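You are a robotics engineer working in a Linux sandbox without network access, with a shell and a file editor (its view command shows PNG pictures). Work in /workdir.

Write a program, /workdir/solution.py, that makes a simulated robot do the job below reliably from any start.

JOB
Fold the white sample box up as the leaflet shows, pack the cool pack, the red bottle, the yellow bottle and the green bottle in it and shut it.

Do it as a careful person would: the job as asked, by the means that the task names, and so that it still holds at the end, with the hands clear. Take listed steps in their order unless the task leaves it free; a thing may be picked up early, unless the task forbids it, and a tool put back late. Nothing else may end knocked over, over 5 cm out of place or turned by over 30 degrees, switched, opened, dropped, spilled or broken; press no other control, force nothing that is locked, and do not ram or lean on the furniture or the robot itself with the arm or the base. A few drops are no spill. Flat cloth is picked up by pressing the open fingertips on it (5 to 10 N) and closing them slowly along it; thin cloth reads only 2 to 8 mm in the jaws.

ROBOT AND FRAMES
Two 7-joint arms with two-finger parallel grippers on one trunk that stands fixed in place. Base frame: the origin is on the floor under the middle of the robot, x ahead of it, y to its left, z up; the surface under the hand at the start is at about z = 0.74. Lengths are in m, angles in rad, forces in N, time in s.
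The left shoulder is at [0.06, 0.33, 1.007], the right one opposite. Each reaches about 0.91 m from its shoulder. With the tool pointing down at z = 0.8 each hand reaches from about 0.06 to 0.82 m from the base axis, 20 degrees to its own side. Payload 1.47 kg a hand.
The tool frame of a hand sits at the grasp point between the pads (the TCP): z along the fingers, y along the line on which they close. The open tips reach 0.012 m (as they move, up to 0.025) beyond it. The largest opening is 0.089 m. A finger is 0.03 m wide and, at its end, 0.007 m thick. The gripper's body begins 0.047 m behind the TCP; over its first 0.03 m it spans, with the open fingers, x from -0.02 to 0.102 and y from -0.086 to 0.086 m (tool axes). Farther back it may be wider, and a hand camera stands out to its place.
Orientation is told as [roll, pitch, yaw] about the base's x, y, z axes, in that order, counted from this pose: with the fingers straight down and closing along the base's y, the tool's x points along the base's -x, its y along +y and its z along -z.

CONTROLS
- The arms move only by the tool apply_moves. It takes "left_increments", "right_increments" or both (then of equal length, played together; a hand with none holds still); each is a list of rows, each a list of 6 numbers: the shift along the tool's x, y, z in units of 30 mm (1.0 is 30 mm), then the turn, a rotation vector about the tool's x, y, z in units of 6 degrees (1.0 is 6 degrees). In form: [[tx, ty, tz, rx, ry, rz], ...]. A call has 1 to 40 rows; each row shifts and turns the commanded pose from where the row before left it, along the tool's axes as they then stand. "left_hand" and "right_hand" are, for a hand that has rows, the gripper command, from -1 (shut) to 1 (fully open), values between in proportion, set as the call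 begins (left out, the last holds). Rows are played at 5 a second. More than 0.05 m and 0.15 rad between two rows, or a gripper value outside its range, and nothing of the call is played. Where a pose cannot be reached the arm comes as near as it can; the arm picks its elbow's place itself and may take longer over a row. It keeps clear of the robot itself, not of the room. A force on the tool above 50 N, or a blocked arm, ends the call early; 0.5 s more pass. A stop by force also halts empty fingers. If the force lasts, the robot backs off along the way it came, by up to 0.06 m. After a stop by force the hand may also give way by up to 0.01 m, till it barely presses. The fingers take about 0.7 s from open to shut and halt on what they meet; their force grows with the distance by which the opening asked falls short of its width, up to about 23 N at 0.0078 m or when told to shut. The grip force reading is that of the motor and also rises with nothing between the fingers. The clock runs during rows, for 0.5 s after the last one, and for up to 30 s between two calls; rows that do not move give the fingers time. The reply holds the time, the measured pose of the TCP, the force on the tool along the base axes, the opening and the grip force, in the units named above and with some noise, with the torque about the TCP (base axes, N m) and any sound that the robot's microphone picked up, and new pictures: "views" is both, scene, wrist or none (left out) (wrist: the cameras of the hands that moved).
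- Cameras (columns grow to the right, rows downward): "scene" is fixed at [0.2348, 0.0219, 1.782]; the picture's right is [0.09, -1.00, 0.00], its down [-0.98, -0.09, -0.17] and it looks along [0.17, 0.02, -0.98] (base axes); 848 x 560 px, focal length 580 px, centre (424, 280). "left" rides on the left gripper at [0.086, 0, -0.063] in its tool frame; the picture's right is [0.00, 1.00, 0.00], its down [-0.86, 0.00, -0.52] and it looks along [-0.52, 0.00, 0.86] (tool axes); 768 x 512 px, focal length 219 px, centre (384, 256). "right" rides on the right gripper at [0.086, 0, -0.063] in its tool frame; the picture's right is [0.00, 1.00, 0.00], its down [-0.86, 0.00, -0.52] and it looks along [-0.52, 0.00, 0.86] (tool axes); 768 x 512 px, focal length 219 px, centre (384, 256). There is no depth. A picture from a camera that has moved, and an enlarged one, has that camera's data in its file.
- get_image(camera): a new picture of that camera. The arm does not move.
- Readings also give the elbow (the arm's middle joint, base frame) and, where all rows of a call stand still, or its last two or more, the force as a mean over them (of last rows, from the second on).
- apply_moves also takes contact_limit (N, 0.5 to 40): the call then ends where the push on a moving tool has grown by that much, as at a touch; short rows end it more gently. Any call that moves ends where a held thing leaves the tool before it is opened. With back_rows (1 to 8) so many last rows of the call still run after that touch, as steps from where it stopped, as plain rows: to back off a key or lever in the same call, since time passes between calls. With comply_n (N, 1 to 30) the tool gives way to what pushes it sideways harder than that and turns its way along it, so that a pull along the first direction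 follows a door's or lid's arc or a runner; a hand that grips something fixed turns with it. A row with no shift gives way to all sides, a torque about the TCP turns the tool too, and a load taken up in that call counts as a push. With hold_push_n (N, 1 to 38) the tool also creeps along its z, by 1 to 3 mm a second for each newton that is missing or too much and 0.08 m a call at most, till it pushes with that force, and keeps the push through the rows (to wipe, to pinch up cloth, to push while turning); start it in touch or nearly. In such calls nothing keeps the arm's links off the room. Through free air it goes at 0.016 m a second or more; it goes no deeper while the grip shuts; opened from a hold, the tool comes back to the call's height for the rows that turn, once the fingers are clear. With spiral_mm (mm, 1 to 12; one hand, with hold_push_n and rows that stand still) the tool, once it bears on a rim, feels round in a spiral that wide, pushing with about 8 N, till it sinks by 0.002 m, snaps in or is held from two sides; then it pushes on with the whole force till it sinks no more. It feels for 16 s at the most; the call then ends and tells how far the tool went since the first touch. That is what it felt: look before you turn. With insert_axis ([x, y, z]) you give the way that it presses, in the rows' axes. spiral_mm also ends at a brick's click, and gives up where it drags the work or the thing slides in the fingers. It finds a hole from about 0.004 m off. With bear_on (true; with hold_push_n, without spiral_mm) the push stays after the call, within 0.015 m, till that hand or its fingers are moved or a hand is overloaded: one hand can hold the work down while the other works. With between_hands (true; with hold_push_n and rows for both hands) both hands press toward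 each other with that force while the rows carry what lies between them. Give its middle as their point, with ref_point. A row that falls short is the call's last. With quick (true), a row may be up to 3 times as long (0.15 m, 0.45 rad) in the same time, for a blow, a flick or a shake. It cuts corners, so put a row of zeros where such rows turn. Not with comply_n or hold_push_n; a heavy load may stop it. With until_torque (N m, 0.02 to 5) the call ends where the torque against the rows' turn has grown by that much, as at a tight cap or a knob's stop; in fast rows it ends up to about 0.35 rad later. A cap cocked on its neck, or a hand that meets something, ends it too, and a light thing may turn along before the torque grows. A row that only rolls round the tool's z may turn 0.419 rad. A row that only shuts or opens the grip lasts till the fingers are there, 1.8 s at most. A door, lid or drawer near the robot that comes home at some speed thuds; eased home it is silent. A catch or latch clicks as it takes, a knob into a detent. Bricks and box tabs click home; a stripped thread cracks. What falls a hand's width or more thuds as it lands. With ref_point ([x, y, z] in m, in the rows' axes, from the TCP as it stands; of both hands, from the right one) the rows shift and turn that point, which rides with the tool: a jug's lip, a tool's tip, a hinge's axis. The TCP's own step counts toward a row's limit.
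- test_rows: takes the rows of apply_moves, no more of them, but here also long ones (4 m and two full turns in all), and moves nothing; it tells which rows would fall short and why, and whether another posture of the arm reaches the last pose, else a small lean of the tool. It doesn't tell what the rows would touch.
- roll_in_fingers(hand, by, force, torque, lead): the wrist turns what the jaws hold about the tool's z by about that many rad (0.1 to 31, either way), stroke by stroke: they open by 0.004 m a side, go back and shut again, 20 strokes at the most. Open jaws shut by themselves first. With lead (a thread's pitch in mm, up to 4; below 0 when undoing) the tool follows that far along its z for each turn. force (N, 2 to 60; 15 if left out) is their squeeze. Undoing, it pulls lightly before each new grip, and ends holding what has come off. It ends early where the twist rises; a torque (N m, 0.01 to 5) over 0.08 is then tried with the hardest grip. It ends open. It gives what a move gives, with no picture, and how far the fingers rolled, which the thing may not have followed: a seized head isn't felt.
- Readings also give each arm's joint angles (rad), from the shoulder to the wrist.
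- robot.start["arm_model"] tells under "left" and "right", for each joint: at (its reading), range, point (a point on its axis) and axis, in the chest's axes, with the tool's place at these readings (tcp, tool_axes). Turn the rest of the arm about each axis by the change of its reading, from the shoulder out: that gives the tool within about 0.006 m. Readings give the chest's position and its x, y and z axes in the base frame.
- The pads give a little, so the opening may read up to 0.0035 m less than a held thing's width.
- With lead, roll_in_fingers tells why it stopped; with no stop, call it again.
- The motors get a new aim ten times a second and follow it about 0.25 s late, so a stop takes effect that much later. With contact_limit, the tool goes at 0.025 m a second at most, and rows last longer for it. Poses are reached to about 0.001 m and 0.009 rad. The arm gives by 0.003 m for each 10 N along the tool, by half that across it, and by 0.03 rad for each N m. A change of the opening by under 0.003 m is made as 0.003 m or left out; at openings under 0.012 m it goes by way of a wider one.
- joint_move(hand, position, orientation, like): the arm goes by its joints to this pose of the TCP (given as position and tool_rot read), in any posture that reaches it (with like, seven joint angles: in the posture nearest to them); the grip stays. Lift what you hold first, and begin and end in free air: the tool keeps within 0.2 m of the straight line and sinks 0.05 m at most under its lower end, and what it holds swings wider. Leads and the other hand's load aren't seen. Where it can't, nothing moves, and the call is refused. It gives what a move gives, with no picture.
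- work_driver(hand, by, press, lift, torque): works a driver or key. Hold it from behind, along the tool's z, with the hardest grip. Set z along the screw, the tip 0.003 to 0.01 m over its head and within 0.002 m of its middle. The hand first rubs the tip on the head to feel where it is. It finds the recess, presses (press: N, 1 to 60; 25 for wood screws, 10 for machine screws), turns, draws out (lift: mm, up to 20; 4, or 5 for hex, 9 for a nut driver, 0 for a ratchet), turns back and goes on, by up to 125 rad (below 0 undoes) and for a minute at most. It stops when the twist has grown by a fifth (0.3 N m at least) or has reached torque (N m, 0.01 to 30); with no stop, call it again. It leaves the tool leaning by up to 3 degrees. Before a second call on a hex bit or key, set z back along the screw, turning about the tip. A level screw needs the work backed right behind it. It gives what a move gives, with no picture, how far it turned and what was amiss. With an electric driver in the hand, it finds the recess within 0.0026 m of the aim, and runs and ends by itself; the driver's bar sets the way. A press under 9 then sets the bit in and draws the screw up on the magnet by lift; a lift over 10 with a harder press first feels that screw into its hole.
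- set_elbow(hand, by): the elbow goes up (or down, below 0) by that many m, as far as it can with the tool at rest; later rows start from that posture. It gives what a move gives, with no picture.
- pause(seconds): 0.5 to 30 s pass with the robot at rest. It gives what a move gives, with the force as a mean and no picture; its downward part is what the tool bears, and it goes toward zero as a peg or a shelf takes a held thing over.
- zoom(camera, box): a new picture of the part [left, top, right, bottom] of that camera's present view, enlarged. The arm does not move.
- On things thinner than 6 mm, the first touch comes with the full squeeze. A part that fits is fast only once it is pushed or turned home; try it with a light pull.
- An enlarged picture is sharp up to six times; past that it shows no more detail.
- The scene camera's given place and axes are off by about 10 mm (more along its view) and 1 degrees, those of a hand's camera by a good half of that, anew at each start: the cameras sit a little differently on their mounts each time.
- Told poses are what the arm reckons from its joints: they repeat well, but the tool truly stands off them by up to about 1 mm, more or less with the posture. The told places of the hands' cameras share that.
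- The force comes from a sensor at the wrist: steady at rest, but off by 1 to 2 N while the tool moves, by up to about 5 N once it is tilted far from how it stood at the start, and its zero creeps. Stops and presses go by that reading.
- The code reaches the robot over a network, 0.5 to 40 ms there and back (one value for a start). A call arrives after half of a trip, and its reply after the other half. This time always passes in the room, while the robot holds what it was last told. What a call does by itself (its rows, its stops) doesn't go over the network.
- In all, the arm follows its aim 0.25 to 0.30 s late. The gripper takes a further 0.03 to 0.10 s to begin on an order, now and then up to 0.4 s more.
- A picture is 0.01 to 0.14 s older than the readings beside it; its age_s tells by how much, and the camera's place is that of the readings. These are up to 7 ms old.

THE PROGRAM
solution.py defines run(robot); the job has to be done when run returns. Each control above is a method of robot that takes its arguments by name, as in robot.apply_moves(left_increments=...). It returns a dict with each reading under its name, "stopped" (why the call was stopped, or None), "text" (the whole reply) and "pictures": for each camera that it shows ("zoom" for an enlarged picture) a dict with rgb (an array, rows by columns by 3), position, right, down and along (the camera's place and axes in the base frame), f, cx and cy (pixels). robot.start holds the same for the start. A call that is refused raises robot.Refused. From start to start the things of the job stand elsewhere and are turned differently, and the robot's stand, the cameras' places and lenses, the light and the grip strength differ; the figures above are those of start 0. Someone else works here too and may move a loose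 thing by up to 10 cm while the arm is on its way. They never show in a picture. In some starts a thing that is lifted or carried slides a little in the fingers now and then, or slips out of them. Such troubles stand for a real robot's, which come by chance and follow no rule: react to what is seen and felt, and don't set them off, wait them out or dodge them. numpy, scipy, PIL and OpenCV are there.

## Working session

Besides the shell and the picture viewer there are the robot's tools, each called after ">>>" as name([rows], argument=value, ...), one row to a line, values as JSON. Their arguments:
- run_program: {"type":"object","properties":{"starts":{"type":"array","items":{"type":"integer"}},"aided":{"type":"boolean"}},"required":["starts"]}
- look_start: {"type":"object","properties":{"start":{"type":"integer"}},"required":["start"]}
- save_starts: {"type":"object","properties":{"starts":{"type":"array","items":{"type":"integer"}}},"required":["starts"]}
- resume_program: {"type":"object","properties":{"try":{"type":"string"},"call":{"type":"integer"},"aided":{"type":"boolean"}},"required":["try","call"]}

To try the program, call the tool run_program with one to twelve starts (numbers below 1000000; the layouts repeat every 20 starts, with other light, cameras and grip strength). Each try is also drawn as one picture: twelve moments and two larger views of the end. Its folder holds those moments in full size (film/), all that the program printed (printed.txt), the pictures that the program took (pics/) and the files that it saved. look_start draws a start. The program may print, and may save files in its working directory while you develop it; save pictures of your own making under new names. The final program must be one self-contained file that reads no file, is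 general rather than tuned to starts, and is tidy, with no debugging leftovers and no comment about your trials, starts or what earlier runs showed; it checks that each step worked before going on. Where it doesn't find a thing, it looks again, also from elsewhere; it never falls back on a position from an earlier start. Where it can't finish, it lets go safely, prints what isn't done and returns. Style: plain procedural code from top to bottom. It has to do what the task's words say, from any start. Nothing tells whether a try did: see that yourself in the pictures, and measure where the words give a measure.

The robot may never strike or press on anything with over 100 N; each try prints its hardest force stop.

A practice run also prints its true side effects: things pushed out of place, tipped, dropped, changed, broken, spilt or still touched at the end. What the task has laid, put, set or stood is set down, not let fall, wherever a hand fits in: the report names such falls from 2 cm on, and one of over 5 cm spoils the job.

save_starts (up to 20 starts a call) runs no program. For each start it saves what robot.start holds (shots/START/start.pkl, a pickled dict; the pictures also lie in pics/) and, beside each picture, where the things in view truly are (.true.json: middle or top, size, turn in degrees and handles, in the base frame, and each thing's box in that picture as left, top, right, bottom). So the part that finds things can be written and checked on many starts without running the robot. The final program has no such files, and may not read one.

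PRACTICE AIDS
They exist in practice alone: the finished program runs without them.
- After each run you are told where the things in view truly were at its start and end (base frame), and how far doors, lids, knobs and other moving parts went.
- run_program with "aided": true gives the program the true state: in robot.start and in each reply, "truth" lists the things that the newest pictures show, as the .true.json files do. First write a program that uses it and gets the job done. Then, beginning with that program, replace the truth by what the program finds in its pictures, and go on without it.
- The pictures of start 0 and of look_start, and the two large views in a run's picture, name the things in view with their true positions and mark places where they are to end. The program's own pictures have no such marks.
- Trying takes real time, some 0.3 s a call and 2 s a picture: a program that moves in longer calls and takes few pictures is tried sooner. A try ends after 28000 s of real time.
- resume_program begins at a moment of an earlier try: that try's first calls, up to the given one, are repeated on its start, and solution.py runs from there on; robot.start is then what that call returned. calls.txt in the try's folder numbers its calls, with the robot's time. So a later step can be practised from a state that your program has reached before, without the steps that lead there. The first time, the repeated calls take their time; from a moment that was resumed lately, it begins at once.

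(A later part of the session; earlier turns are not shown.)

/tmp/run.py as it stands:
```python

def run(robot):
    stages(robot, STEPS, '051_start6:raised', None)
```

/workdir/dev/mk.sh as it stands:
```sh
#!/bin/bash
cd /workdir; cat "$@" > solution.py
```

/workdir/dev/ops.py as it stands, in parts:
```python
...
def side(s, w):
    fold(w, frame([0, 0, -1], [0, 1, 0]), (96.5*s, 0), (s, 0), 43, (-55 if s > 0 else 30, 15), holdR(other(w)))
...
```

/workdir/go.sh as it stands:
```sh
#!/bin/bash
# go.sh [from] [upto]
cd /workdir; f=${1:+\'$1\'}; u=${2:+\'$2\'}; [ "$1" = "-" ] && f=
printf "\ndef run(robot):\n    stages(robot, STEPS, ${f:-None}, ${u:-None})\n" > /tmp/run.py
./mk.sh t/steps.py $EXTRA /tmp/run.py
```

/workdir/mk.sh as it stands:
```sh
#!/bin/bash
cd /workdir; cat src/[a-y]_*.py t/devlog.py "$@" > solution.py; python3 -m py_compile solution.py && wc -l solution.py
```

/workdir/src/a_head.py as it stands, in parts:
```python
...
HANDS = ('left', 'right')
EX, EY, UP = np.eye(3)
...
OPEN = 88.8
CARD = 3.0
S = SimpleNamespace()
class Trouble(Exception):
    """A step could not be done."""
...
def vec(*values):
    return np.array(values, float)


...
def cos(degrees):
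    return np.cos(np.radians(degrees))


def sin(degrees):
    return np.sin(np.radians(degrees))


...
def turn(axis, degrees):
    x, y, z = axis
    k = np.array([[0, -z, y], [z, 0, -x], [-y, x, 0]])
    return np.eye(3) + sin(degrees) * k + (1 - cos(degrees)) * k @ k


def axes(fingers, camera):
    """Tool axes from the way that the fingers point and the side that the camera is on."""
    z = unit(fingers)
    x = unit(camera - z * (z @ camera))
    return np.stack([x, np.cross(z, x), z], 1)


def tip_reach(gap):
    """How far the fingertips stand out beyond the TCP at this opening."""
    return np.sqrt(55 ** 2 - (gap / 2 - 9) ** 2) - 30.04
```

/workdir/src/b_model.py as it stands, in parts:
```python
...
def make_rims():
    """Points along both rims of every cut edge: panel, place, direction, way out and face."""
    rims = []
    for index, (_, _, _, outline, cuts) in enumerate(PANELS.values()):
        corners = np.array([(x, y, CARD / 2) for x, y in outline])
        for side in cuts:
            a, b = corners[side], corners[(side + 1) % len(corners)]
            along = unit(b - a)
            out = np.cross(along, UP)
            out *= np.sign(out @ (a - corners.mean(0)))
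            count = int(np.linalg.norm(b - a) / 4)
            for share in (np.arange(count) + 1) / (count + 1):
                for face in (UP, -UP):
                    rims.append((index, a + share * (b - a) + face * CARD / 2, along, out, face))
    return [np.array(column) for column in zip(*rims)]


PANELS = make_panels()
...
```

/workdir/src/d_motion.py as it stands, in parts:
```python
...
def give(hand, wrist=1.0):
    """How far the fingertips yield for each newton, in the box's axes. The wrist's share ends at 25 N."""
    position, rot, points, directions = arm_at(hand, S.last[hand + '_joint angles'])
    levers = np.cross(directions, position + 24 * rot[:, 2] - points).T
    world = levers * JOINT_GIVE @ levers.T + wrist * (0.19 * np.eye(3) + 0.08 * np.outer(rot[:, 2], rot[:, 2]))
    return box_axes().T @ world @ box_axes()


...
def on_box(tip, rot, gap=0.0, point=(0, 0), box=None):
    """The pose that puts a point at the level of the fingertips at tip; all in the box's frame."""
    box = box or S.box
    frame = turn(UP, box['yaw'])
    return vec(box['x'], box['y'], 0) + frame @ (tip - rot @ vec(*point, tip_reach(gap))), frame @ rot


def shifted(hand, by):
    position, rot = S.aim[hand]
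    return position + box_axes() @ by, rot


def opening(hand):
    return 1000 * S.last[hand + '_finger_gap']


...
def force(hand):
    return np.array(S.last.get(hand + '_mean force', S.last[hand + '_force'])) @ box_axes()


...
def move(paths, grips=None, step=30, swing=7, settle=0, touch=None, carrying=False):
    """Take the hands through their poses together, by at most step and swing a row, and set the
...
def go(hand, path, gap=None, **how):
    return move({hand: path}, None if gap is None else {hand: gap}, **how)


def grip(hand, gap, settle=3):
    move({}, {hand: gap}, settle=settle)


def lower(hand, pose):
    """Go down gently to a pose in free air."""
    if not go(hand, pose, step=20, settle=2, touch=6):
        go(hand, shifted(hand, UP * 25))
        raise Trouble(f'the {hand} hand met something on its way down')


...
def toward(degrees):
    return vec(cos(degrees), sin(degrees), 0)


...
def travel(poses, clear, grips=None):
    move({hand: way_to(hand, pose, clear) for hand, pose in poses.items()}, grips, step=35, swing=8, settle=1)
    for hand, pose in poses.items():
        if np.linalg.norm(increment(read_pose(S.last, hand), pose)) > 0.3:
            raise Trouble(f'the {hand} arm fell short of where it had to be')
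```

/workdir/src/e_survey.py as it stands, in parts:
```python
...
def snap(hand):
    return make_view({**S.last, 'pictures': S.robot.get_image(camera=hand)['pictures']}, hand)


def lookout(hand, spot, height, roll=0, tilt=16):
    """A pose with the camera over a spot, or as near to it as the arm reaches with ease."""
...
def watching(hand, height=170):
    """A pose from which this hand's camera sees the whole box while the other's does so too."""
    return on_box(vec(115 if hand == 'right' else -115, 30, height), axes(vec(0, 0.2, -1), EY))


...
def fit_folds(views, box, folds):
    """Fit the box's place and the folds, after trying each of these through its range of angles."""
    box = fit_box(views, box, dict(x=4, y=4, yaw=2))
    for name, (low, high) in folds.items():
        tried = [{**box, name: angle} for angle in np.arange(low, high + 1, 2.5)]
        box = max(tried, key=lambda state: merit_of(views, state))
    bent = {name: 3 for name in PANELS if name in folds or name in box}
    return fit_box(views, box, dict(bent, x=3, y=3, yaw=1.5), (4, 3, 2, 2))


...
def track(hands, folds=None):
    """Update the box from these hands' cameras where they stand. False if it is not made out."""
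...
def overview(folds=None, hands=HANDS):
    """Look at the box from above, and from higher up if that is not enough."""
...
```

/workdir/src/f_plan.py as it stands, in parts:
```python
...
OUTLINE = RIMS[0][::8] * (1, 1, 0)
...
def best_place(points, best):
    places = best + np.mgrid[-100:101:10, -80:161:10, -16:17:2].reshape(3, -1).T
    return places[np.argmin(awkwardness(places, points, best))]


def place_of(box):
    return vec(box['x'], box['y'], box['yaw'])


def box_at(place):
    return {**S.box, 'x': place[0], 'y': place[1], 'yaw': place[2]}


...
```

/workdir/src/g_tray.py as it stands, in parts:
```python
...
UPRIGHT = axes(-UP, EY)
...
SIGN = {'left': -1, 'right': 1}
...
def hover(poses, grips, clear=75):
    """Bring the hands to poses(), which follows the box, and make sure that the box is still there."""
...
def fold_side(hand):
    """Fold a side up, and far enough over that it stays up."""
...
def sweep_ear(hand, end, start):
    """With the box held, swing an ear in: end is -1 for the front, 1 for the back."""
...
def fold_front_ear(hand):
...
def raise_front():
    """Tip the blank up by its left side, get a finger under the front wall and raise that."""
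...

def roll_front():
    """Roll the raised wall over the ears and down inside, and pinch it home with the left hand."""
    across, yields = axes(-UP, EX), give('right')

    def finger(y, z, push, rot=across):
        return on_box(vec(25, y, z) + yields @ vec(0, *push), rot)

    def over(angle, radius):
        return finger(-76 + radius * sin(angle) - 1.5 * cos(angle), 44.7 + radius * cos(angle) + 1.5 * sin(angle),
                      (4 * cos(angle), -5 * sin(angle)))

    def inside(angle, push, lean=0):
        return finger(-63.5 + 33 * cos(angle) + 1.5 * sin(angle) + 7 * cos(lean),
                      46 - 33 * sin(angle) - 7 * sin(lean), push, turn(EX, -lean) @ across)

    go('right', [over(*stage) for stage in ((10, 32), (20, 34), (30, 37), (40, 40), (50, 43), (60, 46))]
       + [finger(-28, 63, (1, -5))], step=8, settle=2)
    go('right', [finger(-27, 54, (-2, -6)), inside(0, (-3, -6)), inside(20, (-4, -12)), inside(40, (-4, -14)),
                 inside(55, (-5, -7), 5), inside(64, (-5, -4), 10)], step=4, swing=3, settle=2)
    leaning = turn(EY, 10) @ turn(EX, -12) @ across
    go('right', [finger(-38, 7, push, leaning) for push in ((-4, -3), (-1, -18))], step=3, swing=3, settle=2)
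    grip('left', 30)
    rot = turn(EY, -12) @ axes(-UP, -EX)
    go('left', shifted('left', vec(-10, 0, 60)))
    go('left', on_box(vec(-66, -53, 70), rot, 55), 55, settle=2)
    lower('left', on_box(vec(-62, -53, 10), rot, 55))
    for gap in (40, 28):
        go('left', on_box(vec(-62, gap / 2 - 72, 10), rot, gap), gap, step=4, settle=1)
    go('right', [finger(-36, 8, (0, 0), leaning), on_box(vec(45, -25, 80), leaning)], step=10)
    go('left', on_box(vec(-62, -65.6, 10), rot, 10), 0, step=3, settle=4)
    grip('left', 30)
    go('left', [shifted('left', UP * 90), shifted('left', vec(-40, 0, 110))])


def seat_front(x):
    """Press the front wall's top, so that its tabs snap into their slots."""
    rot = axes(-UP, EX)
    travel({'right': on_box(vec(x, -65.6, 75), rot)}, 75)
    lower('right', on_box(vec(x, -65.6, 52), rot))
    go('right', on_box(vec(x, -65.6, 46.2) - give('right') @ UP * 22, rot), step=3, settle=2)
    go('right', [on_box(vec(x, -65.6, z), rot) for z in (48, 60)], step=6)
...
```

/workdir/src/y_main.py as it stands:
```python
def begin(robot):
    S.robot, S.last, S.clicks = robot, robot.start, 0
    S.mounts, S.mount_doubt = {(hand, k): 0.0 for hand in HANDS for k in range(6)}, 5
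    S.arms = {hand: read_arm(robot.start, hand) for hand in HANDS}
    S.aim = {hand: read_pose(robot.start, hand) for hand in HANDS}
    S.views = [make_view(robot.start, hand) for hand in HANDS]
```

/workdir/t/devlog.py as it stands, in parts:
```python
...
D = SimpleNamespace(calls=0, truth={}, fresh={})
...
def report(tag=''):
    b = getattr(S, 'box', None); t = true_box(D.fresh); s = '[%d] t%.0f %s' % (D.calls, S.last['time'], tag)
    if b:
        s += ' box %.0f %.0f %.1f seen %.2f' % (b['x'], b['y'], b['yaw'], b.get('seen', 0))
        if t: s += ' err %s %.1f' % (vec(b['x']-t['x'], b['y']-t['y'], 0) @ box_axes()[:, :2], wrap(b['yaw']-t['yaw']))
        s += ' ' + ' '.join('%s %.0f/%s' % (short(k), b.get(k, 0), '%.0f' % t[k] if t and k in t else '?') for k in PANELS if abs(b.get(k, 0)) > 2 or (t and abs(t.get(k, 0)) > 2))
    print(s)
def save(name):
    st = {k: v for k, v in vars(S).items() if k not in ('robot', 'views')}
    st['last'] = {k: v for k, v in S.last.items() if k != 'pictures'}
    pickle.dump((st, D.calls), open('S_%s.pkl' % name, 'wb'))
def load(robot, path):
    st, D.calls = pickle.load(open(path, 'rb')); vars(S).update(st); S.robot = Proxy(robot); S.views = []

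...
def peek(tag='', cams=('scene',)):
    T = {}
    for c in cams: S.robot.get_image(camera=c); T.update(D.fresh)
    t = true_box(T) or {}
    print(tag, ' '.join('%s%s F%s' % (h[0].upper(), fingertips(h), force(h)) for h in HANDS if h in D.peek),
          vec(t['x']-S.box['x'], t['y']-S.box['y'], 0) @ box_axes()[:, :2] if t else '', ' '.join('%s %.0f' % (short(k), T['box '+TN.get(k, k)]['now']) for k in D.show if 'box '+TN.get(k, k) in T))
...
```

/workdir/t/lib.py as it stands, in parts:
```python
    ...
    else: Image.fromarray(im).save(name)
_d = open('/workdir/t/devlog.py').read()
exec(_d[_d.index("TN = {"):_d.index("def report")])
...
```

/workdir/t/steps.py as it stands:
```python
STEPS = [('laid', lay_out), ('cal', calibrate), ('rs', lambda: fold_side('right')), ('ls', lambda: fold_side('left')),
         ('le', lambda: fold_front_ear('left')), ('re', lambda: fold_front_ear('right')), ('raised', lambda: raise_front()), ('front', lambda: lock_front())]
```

View /tmp/m.png

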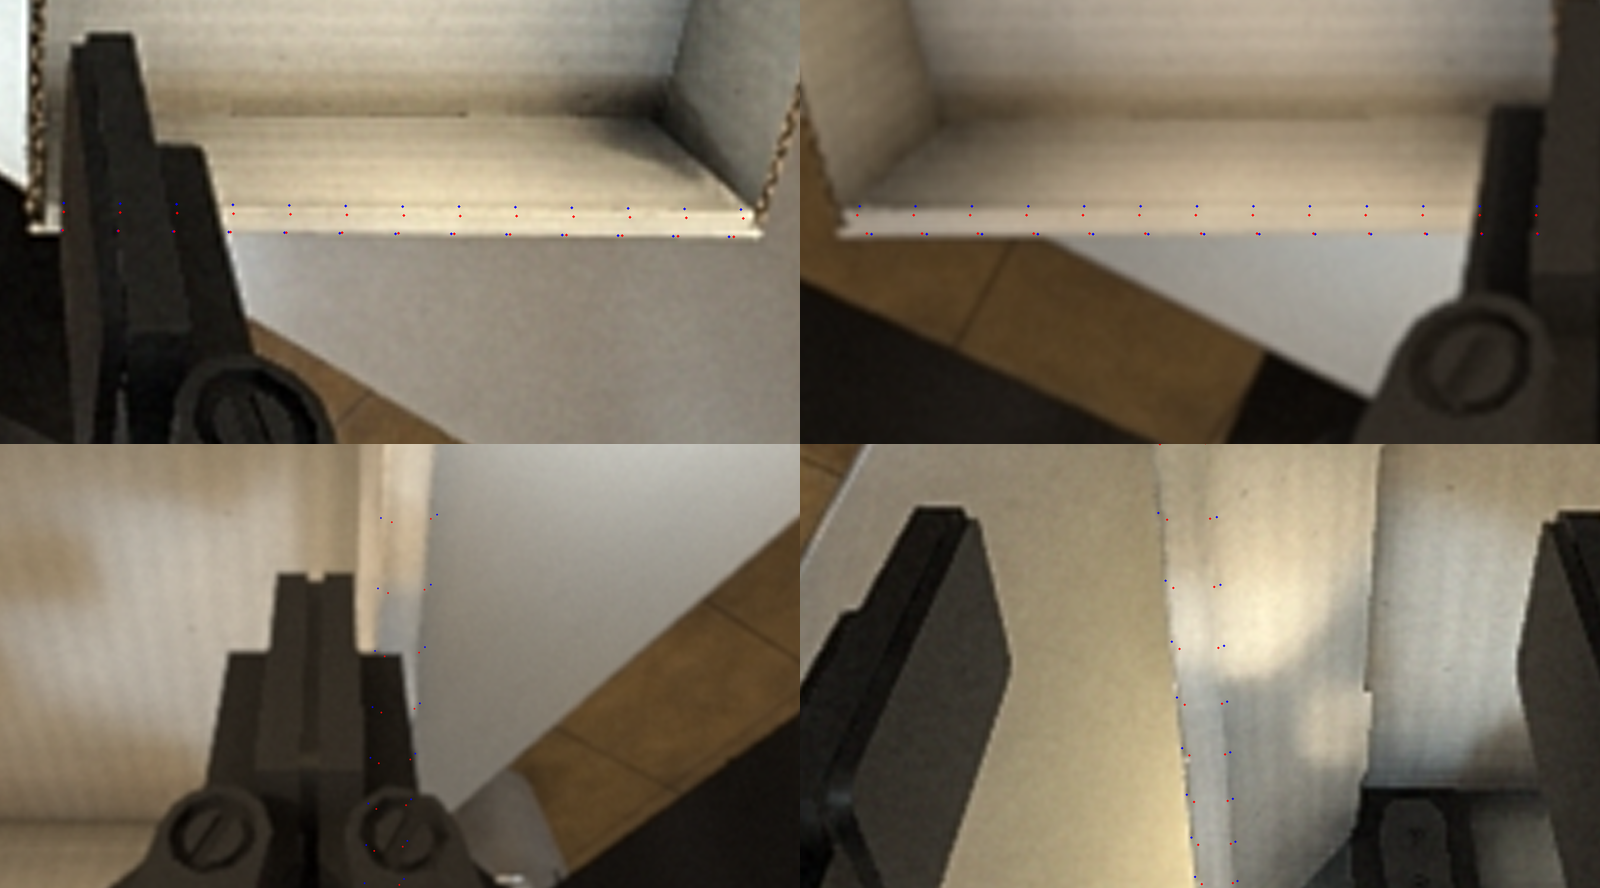

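```bash
cd /workdir; python3 - <<'E'
import re
def sub(f,a,b):
    s=open(f).read(); assert s.count(a)==1,(f,a,s.count(a)); open(f,'w').write(s.replace(a,b))
sub('src/b_model.py','''    """Points along both rims of every cut edge: panel, place, direction, way out and face."""
    rims = []
''','''    """Points along both rims of every cut edge and of the front wall's top: panel, place, direction,
    way out and face."""
    rims = [(list(PANELS).index('top'), vec(x, y, 0.6), EX, np.zeros(3), -UP)
            for y in (-111.2, -120) for x in range(-88, 89, 4)]
''')
sub('src/e_survey.py',"if name in folds or name in box}","if name in folds or name in box and name not in S.locked}")
sub('src/y_main.py',"S.robot, S.last, S.clicks = robot, robot.start, 0","S.robot, S.last, S.clicks, S.locked = robot, robot.start, 0, {}")
sub('t/devlog.py',"st, D.calls = pickle.load(open(path, 'rb')); vars(S).update(st)","st, D.calls = pickle.load(open(path, 'rb')); S.locked = {}; vars(S).update(st)")
s=open('src/g_tray.py').read()
s=s[:s.index('def roll_front():')]+'''def roll_front():
    """Roll the raised wall over the ears and down inside with one finger of the right hand. Its other
    finger keeps the right side upright, and in the end the two grip that side."""
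    span = 80

    def finger(y, z, side=97, push=(0, 0)):
        tilt = np.degrees(np.arcsin(max(0, z - 30) / span))
        middle = vec(side - span / 2 * cos(tilt), y, z - span / 2 * sin(tilt)) + yields @ vec(0, *push)
        return on_box(middle, axes(vec(-sin(tilt), 0, -cos(tilt)), EY), span)

    def over(angle, radius, side):
        return finger(-84 + radius * sin(angle) - 1.5 * cos(angle), 44.7 + radius * cos(angle) + 1.5 * sin(angle),
                      side, (4 * cos(angle), -5 * sin(angle)))

    def inside(angle, radius, side, push):
        return finger(-48.5 + radius * cos(angle) + 1.5 * sin(angle), 46 - radius * sin(angle), side, push)

    yields = give('right')
    go('right', [on_box(vec(20, y, z), axes(-UP, EX)) for y, z in ((-110, 66), (-160, 50))], step=15)
    go('right', finger(-172, 50, 113), span, settle=2)
    yields = give('right')
    go('right', [finger(-85.5 - 90.3 * cos(a), 90.3 * sin(a) - 17, 113) for a in range(40, 91, 10)],
       step=10, settle=2)
    go('right', [over(*stage, 113) for stage in ((10, 32), (20, 34), (30, 37), (40, 40))], step=8, settle=2)
    go('right', [over(*stage, 97) for stage in ((45, 41.5), (50, 43), (60, 46))] + [finger(-20, 63, 97, (1, -5))],
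       step=8, settle=2)
    rest = force('right')
    for pose in [finger(y, z, 97, (-1, -4)) for y, z in ((-22, 55), (-25, 50), (-26, 46))] + [
            inside(15, 27, 98, (-2, -4)), inside(30, 30, 98, (-3, -5)),
            inside(42, 32, 136.5, (-4, -5)), inside(57, 35, 136.5, (-4, -4))]:
        go('right', pose, step=5, settle=2)
        if force('right')[2] - rest[2] > 14:
            raise Trouble('the front wall jams on its way over')
    go('right', on_box(vec(96.5, -26, 8), UPRIGHT, CARD), 0, step=2, settle=4)
    if not 0.5 < opening('right') < 8:
        raise Trouble('the right side is not in the fingers')
    grip('left', 30)
    go('left', shifted('left', vec(-10, 0, 60)))
    S.box.update({'front': 88, 'top': 94, 'inner': 43, 'left side': 90, 'right side': 90,
                  'left front ear': 90, 'right front ear': 90})


def front_pinch(hand, z=9, pitch=0, box=None):
    """A hand's hold on the front wall, with the box's back pitched up."""
    pivot, tilt = vec(0, -70.5, 0), turn(EX, pitch)
    return on_box(pivot + tilt @ (vec(50 * SIGN[hand], -65.6, z) - pivot), tilt @ axes(-UP, EX * SIGN[hand]), 9, box=box)


def leave_front(hand):
    grip(hand, 30, 2)
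    go(hand, shifted(hand, UP * 66))


def squeeze_front():
    """Pinch the inner wall flat against the ears with the left hand."""
    travel({'left': front_pinch('left', 80)}, 70, {'left': 80})
    track(HANDS, {'inner': (20, 100)})
    go('left', front_pinch('left', 80))
    lower('left', front_pinch('left'))
    grip('left', 0, 5)
    if not 6 < opening('left') < 13:
        raise Trouble('the front wall does not close up')
    leave_front('left')
    S.box.update(front=90, top=78, inner=101)


def seat_front(x):
    """Press the front wall's top, so that its tabs snap into their slots."""
    def pressing(z, load=0):
        return on_box(vec(x, -65.6, z) - give('right') @ UP * load, axes(-UP, EX))

    hover(lambda: {'right': pressing(75)}, {'right': 0})
    go('right', pressing(75))
    lower('right', pressing(52))
    go('right', pressing(46.2, 22), step=3, settle=2)
    go('right', [pressing(48), pressing(60)], step=6)


def lock_front():
    S.clicks = 0
    roll_front()
    squeeze_front()
    go('left', shifted('left', vec(-60, 0, 50)))
    grip('right', 20)
    go('right', shifted('right', UP * 70))
    for x in (30, 0, 55):
        if S.clicks < 2:
            seat_front(x)
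    if S.clicks < 2:
        raise Trouble('the tabs did not click home')
    S.locked = {'front': 89.5, 'top': 82, 'inner': 97, 'left side': 89, 'right side': 89,
                'left front ear': 90, 'right front ear': 90}
    S.box.update(S.locked)
'''
open('src/g_tray.py','w').write(s)
open('src/h_lid.py','w').write('''

# ---------------------------------------------------------------- steps 6 to 8: the back and the lid

LID_ROOM = np.vstack([OUTLINE[OUTLINE[:, 1] > 110], [(x, y, 0) for x in (-140, 140) for y in (-70, 0, 60, 100)]])
LID_PLACE = vec(430, 220, -92)


def take_front(hand):
    hover(lambda: {hand: front_pinch(hand, 72)}, {hand: 40})
    go(hand, front_pinch(hand, 72))
    lower(hand, front_pinch(hand))
    grip(hand, 0)
    if not 6 < opening(hand) < 13:
        raise Trouble('the front wall is not in the fingers')


def turn_tray():
    """Slide the tray round by its front wall, till both hands reach the lid."""
    goal = best_place(LID_ROOM, LID_PLACE)
    travel({'right': on_box(vec(150, 80, 100), UPRIGHT, box=box_at(goal))}, 90, {'right': 0})
    take_front('left')
    way = goal - place_of(S.box)
    go('left', [front_pinch('left', 10, box=box_at(goal - share * way)) for share in np.linspace(0.8, 0, 5)],
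       step=12, swing=3.5)
    S.box = box_at(goal)
    go('left', front_pinch('left'), settle=2)


def fold_back_ear(hand):
    """With the other hand on the front wall, swing a back ear in."""
    name = hand + ' back ear'
    for _ in range(3):
        travel({hand: on_box(vec(135 * SIGN[hand], 85, 80), UPRIGHT)}, 80, {hand: 0})
        track(HANDS)
        sweep_ear(hand, 1, 27)
        S.box[name] = 88
        go(hand, watching(hand, 130), settle=1)
        track(HANDS, {name: (0, 120)})
        if S.box[name] > 70:
            return
    raise Trouble(f'the {name} does not stay in')


def fold_back_ears():
    turn_tray()
    fold_back_ear('right')
    leave_front('left')
    travel({'left': on_box(vec(-150, 30, 100), UPRIGHT)}, 80, {'left': 0})
    take_front('right')
    fold_back_ear('left')


def wing_pinch(hand, angle=0, lean=0, back=0):
    """A hand's hold on a wing folded by angle, with the lid leaning forward from upright."""
    s = SIGN[hand]
    rot, crease = axes(vec(-s * sin(15), 0, -cos(15)), -s * EX), vec(92 * s, 69, 44.5)
    fold = turn(EX, lean) @ turn(UP, -s * angle)
    return on_box(crease + fold @ (vec(21 * s, 0, 85.5) - back * rot[:, 2]), fold @ rot, CARD)


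def flap_pinch(angle=0, back=0):
    """The left hand's hold on the flap of the upright lid."""
    rot, fold = axes(vec(sin(50), 0, -cos(50)), -UP), turn(EX, angle)
    return on_box(vec(0, 69, 172.8) + fold @ (vec(-60, 0, 19) - back * rot[:, 2]), fold @ rot, CARD)


def pinch_card(hand, pose, name):
    lower(hand, pose)
    grip(hand, 0)
    if not 0.5 < opening(hand) < 6:
        raise Trouble(f'the {name} is not in the fingers')


def raise_back():
    """Tip the tray forward, get a finger under the left wing and raise the back wall by the lid."""
    def open_at(x, y, z):
        return on_box(vec(-x, y, z), axes(vec(sin(40), 0, -cos(40)), EX), OPEN)

    def under(angle, x=125):
        return open_at(x, 24.6 + 140 * cos(angle), max(11.5, 140 * sin(angle) - 9.6 - (138.5 - x) * 1.19))

    travel({'left': open_at(160, 164.6, 80)}, 90, {'left': OPEN})
    lower('left', open_at(155, 164.6, 12))
    go('right', front_pinch('right', pitch=11), step=6, swing=3, settle=2)
    go('left', under(0), step=8, settle=2)
    move(dict(left=[under(a) for a in (15, 18, 21, 24)], right=[front_pinch('right', pitch=p) for p in (8, 5, 2, 0)]),
         step=6, settle=2)
    go('right', shifted('right', -give('right') @ UP * 5))
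    go('left', [under(35, 124), under(48, 121), under(60, 119), wing_pinch('left')], step=12, swing=4, settle=2)
    pinch_card('left', wing_pinch('left'), 'left wing')
    go('left', [wing_pinch('left', lean=lean) for lean in (6, 12)], step=8, swing=3, settle=2); peek('lean', ('scene', 'right'))
    go('left', [wing_pinch('left', lean=lean) for lean in (6, 0)], step=8, swing=3, settle=2); peek('back', ('scene', 'right'))
    S.box.update(back=85, lid=5)


def crease(hand, hold, most, rest):
    """Fold what the hand holds well over, and ease it back to where it stays by itself."""
    go(hand, [hold(angle) for angle in np.linspace(0, most, 12)[1:]], swing=5.5, settle=2); peek('most', ('scene', 'right'))
    go(hand, [hold(angle) for angle in np.linspace(most, rest, 5)[1:]], settle=2); peek('rest', ('scene', 'right'))


def fold_wings_and_flap():
    """Stand the lid upright by its wings, fold these and the flap in, and let the lid lean back."""
    leave_front('right'); peek('left holds', ('scene', 'right'))
    go('right', [on_box(vec(150, -30, 190), UPRIGHT), wing_pinch('right', back=70)], 50)
    pinch_card('right', wing_pinch('right'), 'right wing')
    for hand in ('right', 'left'):
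        crease(hand, lambda angle: wing_pinch(hand, angle), 105, 50)
    grip('left', 40, 1)
    go('left', [wing_pinch('left', 50, back=90), flap_pinch(back=80)])
    pinch_card('left', flap_pinch(), 'flap')
    crease('left', flap_pinch, 108, 55)
    grip('left', 30, 1)
    go('left', [flap_pinch(55, 80), on_box(vec(-140, -60, 150), axes(-UP, vec(-1, 0.3, 0)))])
    S.box.update({'left wing': 50, 'right wing': 50, 'flap': 55})
    away = wing_pinch('right', 50, back=90)
    take_front('left'); report('taken')
    grip('right', 50, 2); peek('open', ('scene', 'right'))
    go('right', away, step=15)
    leave_front('left')
    S.box.update(back=42, lid=0)
    overview({'back': (20, 70), 'lid': (-15, 20), 'left wing': (0, 90), 'right wing': (0, 90), 'flap': (0, 90)})
''')
open('t/steps.py','w').write('''STEPS = [('laid', lay_out), ('cal', calibrate), ('rs', lambda: fold_side('right')), ('ls', lambda: fold_side('left')),
         ('le', lambda: fold_front_ear('left')), ('re', lambda: fold_front_ear('right')), ('raised', lambda: raise_front()), ('front', lambda: lock_front()),
         ('ears', lambda: fold_back_ears()), ('back', lambda: raise_back()), ('wings', lambda: fold_wings_and_flap())]
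D.peek = HANDS; D.show = ['back', 'lid', 'left wing', 'right wing', 'flap', 'left back ear', 'right back ear']
''')
E
./go.sh 051_start6:raised
```

```text
1361 solution.py
```

>>> resume_program(try="051_start6", call=131, aided=true)

```text
start 6: the program ran to its end; ended at 474 s after 132 calls; force stops 0; side effects: none; picture: runs/054_start6/film.png
truly, at the start (base frame, m): white sample box middle [0.473, 0.152, 0.741], turned -4.0 degrees; cool pack middle [0.52, -0.296, 0.758], turned -68.0 degrees; white sample box inside top [0.473, 0.154, 0.743], turned -4.0 degrees; red bottle middle [0.421, -0.214, 0.763], turned -68.0 degrees; yellow bottle middle [0.477, -0.191, 0.763], turned -68.0 degrees; green bottle middle [0.532, -0.168, 0.763], turned -68.0 degrees; white sample board middle [0.497, -0.24, 0.744], turned -68.0 degrees; white sample box front wall middle [0.466, 0.061, 0.741], turned to -0.0 degrees (shut 90.0, open 0.0); white sample box left side middle [0.355, 0.16, 0.741], turned to 0.0 degrees (shut 90.0, open 0.0); white sample box wall top middle [0.465, 0.037, 0.741], turned to -0.0 degrees (shut 90.0, open 0.0); white sample box back wall middle [0.479, 0.243, 0.741], turned to -0.0 degrees (shut 90.0, open 0.0); white sample box left front ear middle [0.349, 0.067, 0.741], turned to -0.0 degrees (shut 90.0, open 0.0); white sample box inner wall middle [0.463, 0.012, 0.741], turned to 0.0 degrees (shut 90.0, open 0.0); white sample box left back ear middle [0.361, 0.25, 0.741], turned to 0.0 degrees (shut 90.0, open 0.0); white sample box right side middle [0.591, 0.144, 0.741], turned to 0.0 degrees (shut 90.0, open 0.0); white sample box right front ear middle [0.584, 0.051, 0.741], turned to -0.0 degrees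 (shut 90.0, open 0.0)
truly, at the end (base frame, m): white sample box middle [0.426, 0.22, 0.741], turned -91.0 degrees; cool pack middle [0.52, -0.296, 0.758], turned -68.0 degrees; white sample box inside top [0.427, 0.22, 0.743], turned -91.0 degrees; red bottle middle [0.421, -0.214, 0.763], turned -68.0 degrees; yellow bottle middle [0.477, -0.191, 0.763], turned -68.0 degrees; green bottle middle [0.532, -0.168, 0.763], turned -68.0 degrees; white sample box left lid wing middle [0.574, 0.319, 0.822], turned to 49.1 degrees (shut 90.0, open 0.0); white sample box right lid wing middle [0.568, 0.115, 0.822], turned to 51.0 degrees (shut 90.0, open 0.0); white sample box left side middle [0.428, 0.317, 0.763], turned to 88.8 degrees (shut 90.0, open 0.0); white sample box right side middle [0.423, 0.124, 0.763], turned to 88.8 degrees (shut 90.0, open 0.0); white sample box left back ear middle [0.493, 0.291, 0.763], turned to 90.2 degrees (shut 90.0, open 0.0); white sample box right back ear middle [0.489, 0.146, 0.763], turned to 90.3 degrees (shut 90.0, open 0.0); white sample box left front ear middle [0.362, 0.292, 0.764], turned to 89.5 degrees (shut 90.0, open 0.0); white sample box wall top middle [0.36, 0.222, 0.785], turned to 84.8 degrees (shut 90.0, open 0.0); white sample box lid middle [0.577, 0.217, 0.81], turned to 0.1 degrees (shut 90.0, open 0.0); white sample box lid flap middle [0.624, 0.215, 0.869], turned to 54.7 degrees (shut 90.0, open 0.0)
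truly, parts that move: white sample box front wall turns from 90 (shut) to 0 (open) degrees: -0 at the start, -0 to 91.7 on the way, 89.3 at the end; white sample box left side turns from 90 (shut) to 0 (open) degrees: 0 at the start, 0 to 90.8 on the way, 88.8 at the end; white sample box wall top turns from 90 (shut) to 0 (open) degrees: -0 at the start, -0 to 97.9 on the way, 84.8 at the end; white sample box back wall turns from 90 (shut) to 0 (open) degrees: -0 at the start, -0.8 to 83.7 on the way, 40 at the end; white sample box left front ear turns from 90 (shut) to 0 (open) degrees: -0 at the start, -0 to 114.3 on the way, 89.5 at the end; white sample box inner wall turns from 90 (shut) to 0 (open) degrees: 0 at the start, 0 to 108.9 on the way, 94.2 at the end; white sample box left back ear turns from 90 (shut) to 0 (open) degrees: 0 at the start, -5.9 to 172 on the way, 90.2 at the end; white sample box right side turns from 90 (shut) to 0 (open) degrees: 0 at the start, 0 to 91.2 on the way, 88.8 at the end
   [162] HEARD click, click
[163] t303 front box 431 206 -55.7 seen 0.86 err [-0.5  0.4] 0.3 front 90/90 top 82/78 inner 97/101 ls 89/88 lfe 90/? lbe -6/-6 rs 89/90 rfe 90/?
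[199] t365 ears box 431 221 -92.1 seen 0.87 err [-1.1 -0. ] -0.1 front 90/90 top 82/85 inner 97/96 ls 89/89 lfe 90/? lbe 90/90 rs 89/89 rfe 90/90 rbe 91/90
lean L[-113.5   50.8  127.7] F[-0.4  0.8  0.9] R[ 52.7 -65.2   7.7] F[ 0.9 -0.6  5.3] [0.7 0.9] lid 11 lw -0 flap 0 lbe 90 rbe 90
back L[-114.1   69.1  129.4] F[-0.5  1.5  0.4] R[ 52.6 -65.3   7.7] F[ 0.8 -0.8  5.2] [0.7 0.2] lid 3 lw -0 flap 0 lbe 90 rbe 90
[214] t392 back box 431 221 -92.1 seen 0.87 err [-0.7 -0.2] -0.1 front 90/90 top 82/85 inner 97/96 back 85/? lid 5/3 ls 89/? lfe 90/? lbe 90/90 rs 89/89 rfe 90/90 rbe 91/90
left holds L[-114.2   68.6  129.4] F[-0.1  0.1  0.5] R[ 53.7 -65.1  70.7] F[-0.1  0.5 -0.4] [ 0.5 -4.3] lid 5 lw -1 rw 1 flap 0 lbe 90 rbe 90
most L[-113.    69.   129.6] F[3.7 0.7 1.1] R[ 86.6  49.6 131.3] F[-4.1 -0.3 -0.1] [ 2.6 -4.4] back 82 lid 8 lw -1 rw 106 flap 0 lbe 90 rbe 90
rest L[-113.9   68.4  129.2] F[2.2 0.1 0.7] R[106.9  54.6 130.7] F[-2.4  0.7  0.1] [ 1.6 -4.4] back 82 lid 8 lw -1 rw 52 flap 0 lbe 90 rbe 90
most L[-87.   48.4 129.8] F[ 1.  -0.7  0.3] R[106.5  54.1 131. ] F[-1.3  1.1  0.4] [ 0.5 -4.5] back 82 lid 8 lw 104 rw 51 flap 0 lbe 90 rbe 90
rest L[-105.9   52.2  130.1] F[-1.2  0.1  0.3] R[107.   53.7 131. ] F[1.  0.5 0.4] [ 1.3 -5.2] back 82 lid 8 lw 49 rw 51 flap 0 lbe 90 rbe 90
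most L[-60.4  51.1 166.9] F[-0.6  0.7  2.2] R[107.1  53.4 130.7] F[ 0.4 -1.   0. ] [ 2.2 -4.7] back 82 lid 8 lw 49 rw 51 flap 107 lbe 90 rbe 90
rest L[-60.8  53.  183.4] F[-0.2  0.3  1.1] R[106.8  53.5 131.1] F[ 0.2 -0.1  0. ] [ 1.6 -4.9] back 82 lid 8 lw 49 rw 51 flap 55 lbe 90 rbe 90
[254] t464 taken box 426 220 -91.6 seen 0.84 err [ 0.9 -0.9] 0.3 front 90/89 top 82/84 inner 97/94 back 83/? lid 4/8 flap 55/55 ls 89/89 lfe 90/? lbe 88/? lw 49/49 rs 89/89 rfe 90/? rbe 90/90 rw 50/50
open L[-50.4 -66.2   8.3] F[-0.1  0.2  0.3] R[106.7  57.5 133.2] F[-0.1  0.8  0.1] [-0.6  0.1] back 40 lid 0 rw 51 lbe 90 rbe 90
[263] t474 wings box 425 221 -91.4 seen 0.85 err [-0.7 -0.6] -0.4 front 90/? top 82/85 inner 97/? back 41/? flap 0/55 ls 89/89 lfe 90/90 lbe 90/90 lw 50/49 rs 89/89 rfe 90/? rbe 91/90 rw 52/51
```

```bash
cd /workdir; sed -i "s/'left wing': (0, 90), 'right wing': (0, 90), 'flap': (0, 90)})/'left wing': (35, 65), 'right wing': (35, 65)})/" src/h_lid.py
cat > t/x.py <<'E'

def items_pics():
    travel({'left': on_box(vec(-230, 0, 130), axes(-UP, vec(-1, 1, 0)))}, 130)
    travel({'right': lookout('right', vec(497, -240), 300)}, 170, {'right': OPEN}); snap('right'); T = dict(D.fresh)
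    for k in ('cool pack', 'red bottle', 'yellow bottle', 'green bottle'):
        t = T[k]; X = 1000*np.array(t['centre'])-UP*740; d = toward(t['yaw']+90); d *= np.sign(d @ (X-S.arms['right'].points[0]))
        print(t)
        for z in (110, 60):
            travel({'right': (vec(X[0], X[1], z+tip_reach(OPEN)), axes(-UP, d))}, 60); snap('right')
STEPS.append(('x', items_pics))
E
EXTRA=t/x.py ./go.sh 054_start6:wings
```

```text
1371 solution.py
```

>>> resume_program(try="054_start6", call=263, aided=true)

```text
start 6: the program ran to its end; ended at 495 s after 19 calls; force stops 0; side effects: none; picture: runs/055_start6/film.png
truly, at the start (base frame, m): white sample box middle [0.473, 0.152, 0.741], turned -4.0 degrees; cool pack middle [0.52, -0.296, 0.758], turned -68.0 degrees; white sample box inside top [0.473, 0.154, 0.743], turned -4.0 degrees; red bottle middle [0.421, -0.214, 0.763], turned -68.0 degrees; yellow bottle middle [0.477, -0.191, 0.763], turned -68.0 degrees; green bottle middle [0.532, -0.168, 0.763], turned -68.0 degrees; white sample board middle [0.497, -0.24, 0.744], turned -68.0 degrees; white sample box front wall middle [0.466, 0.061, 0.741], turned to -0.0 degrees (shut 90.0, open 0.0); white sample box left side middle [0.355, 0.16, 0.741], turned to 0.0 degrees (shut 90.0, open 0.0); white sample box wall top middle [0.465, 0.037, 0.741], turned to -0.0 degrees (shut 90.0, open 0.0); white sample box back wall middle [0.479, 0.243, 0.741], turned to -0.0 degrees (shut 90.0, open 0.0); white sample box left front ear middle [0.349, 0.067, 0.741], turned to -0.0 degrees (shut 90.0, open 0.0); white sample box inner wall middle [0.463, 0.012, 0.741], turned to 0.0 degrees (shut 90.0, open 0.0); white sample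 box left back ear middle [0.361, 0.25, 0.741], turned to 0.0 degrees (shut 90.0, open 0.0); white sample box right side middle [0.591, 0.144, 0.741], turned to 0.0 degrees (shut 90.0, open 0.0); white sample box right front ear middle [0.584, 0.051, 0.741], turned to -0.0 degrees (shut 90.0, open 0.0)
truly, at the end (base frame, m): white sample box middle [0.426, 0.22, 0.741], turned -91.0 degrees; cool pack middle [0.52, -0.296, 0.758], turned -68.0 degrees; white sample box inside top [0.427, 0.22, 0.743], turned -91.0 degrees; red bottle middle [0.421, -0.214, 0.763], turned -68.0 degrees; yellow bottle middle [0.477, -0.191, 0.763], turned -68.0 degrees; green bottle middle [0.532, -0.168, 0.763], turned -68.0 degrees; white sample board middle [0.497, -0.24, 0.744], turned -68.0 degrees; white sample box left side middle [0.428, 0.317, 0.763], turned to 88.8 degrees (shut 90.0, open 0.0); white sample box left lid wing middle [0.574, 0.319, 0.822], turned to 49.1 degrees (shut 90.0, open 0.0); white sample box left back ear middle [0.493, 0.291, 0.763], turned to 90.2 degrees (shut 90.0, open 0.0); white sample box left front ear middle [0.362, 0.292, 0.764], turned to 89.5 degrees (shut 90.0, open 0.0); white sample box wall top middle [0.36, 0.222, 0.785], turned to 84.8 degrees (shut 90.0, open 0.0); white sample box inner wall middle [0.363, 0.222, 0.764], turned to 94.2 degrees (shut 90.0, open 0.0); white sample box front wall middle [0.356, 0.222, 0.763], turned to 89.3 degrees (shut 90.0, open 0.0); white sample box back wall middle [0.511, 0.218, 0.755], turned to 40.0 degrees (shut 90.0, open 0.0); white sample box right lid wing middle [0.568, 0.115, 0.822], turned to 51.0 degrees (shut 90.0, open 0.0)
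truly, parts that move: white sample box front wall turns from 90 (shut) to 0 (open) degrees: -0 at the start, -0 to 91.7 on the way, 89.3 at the end; white sample box left side turns from 90 (shut) to 0 (open) degrees: 0 at the start, 0 to 143.5 on the way, 88.8 at the end; white sample box wall top turns from 90 (shut) to 0 (open) degrees: -0 at the start, -0 to 97.9 on the way, 84.8 at the end; white sample box back wall turns from 90 (shut) to 0 (open) degrees: -0 at the start, -0.1 to 83.7 on the way, 40 at the end; white sample box left front ear turns from 90 (shut) to 0 (open) degrees: -0 at the start, -19 to 168.8 on the way, 89.5 at the end; white sample box inner wall turns from 90 (shut) to 0 (open) degrees: 0 at the start, 0 to 108.9 on the way, 94.2 at the end; white sample box left back ear turns from 90 (shut) to 0 (open) degrees: 0 at the start, -19 to 172 on the way, 90.2 at the end; white sample box right side turns from 90 (shut) to 0 (open) degrees: 0 at the start, 0 to 140 on the way, 88.8 at the end
{'name': 'cool pack', 'centre': [0.52, -0.296, 0.758], 'size': [0.048, 0.1, 0.02], 'yaw': -68.0, 'tilt': 0, 'foot_top_z': [0.748, 0.768]}
{'name': 'red bottle', 'centre': [0.421, -0.214, 0.763], 'size': [0.083, 0.03, 0.03], 'yaw': -68.0, 'tilt': 0, 'foot_top_z': [0.748, 0.778]}
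{'name': 'yellow bottle', 'centre': [0.477, -0.191, 0.763], 'size': [0.083, 0.03, 0.03], 'yaw': -68.0, 'tilt': 0, 'foot_top_z': [0.748, 0.778]}
{'name': 'green bottle', 'centre': [0.532, -0.168, 0.763], 'size': [0.083, 0.03, 0.03], 'yaw': -68.0, 'tilt': 0, 'foot_top_z': [0.748, 0.778]}
[282] t495 x box 425 221 -91.4 seen 0.85 err [-0.6 -0.9] -0.2 front 90/89 top 82/85 inner 97/94 back 41/40 ls 89/89 lfe 90/90 lbe 90/90 lw 50/49 rs 89/? rfe 90/? rbe 91/? rw 52/51
```

```bash
cd /workdir; ls runs/055_start6/pics/*.png | tr '\n' ' '; python3 - <<'E'
from PIL import Image; import glob
f=[p for p in sorted(glob.glob('/workdir/runs/055_start6/pics/*right.png'))][-9:]
W=Image.new('RGB',(1536,1024))
for k,i in enumerate((0,2,4,5)): W.paste(Image.open(f[i]),(768*(k%2),512*(k//2)))
W.save('/tmp/m.png')
E
```

```text
runs/055_start6/pics/307_right.png runs/055_start6/pics/310_right.png runs/055_start6/pics/312_right.png runs/055_start6/pics/314_right.png runs/055_start6/pics/316_right.png runs/055_start6/pics/318_right.png runs/055_start6/pics/320_right.png runs/055_start6/pics/322_right.png runs/055_start6/pics/324_right.png runs/055_start6/pics/326_right.png 
```

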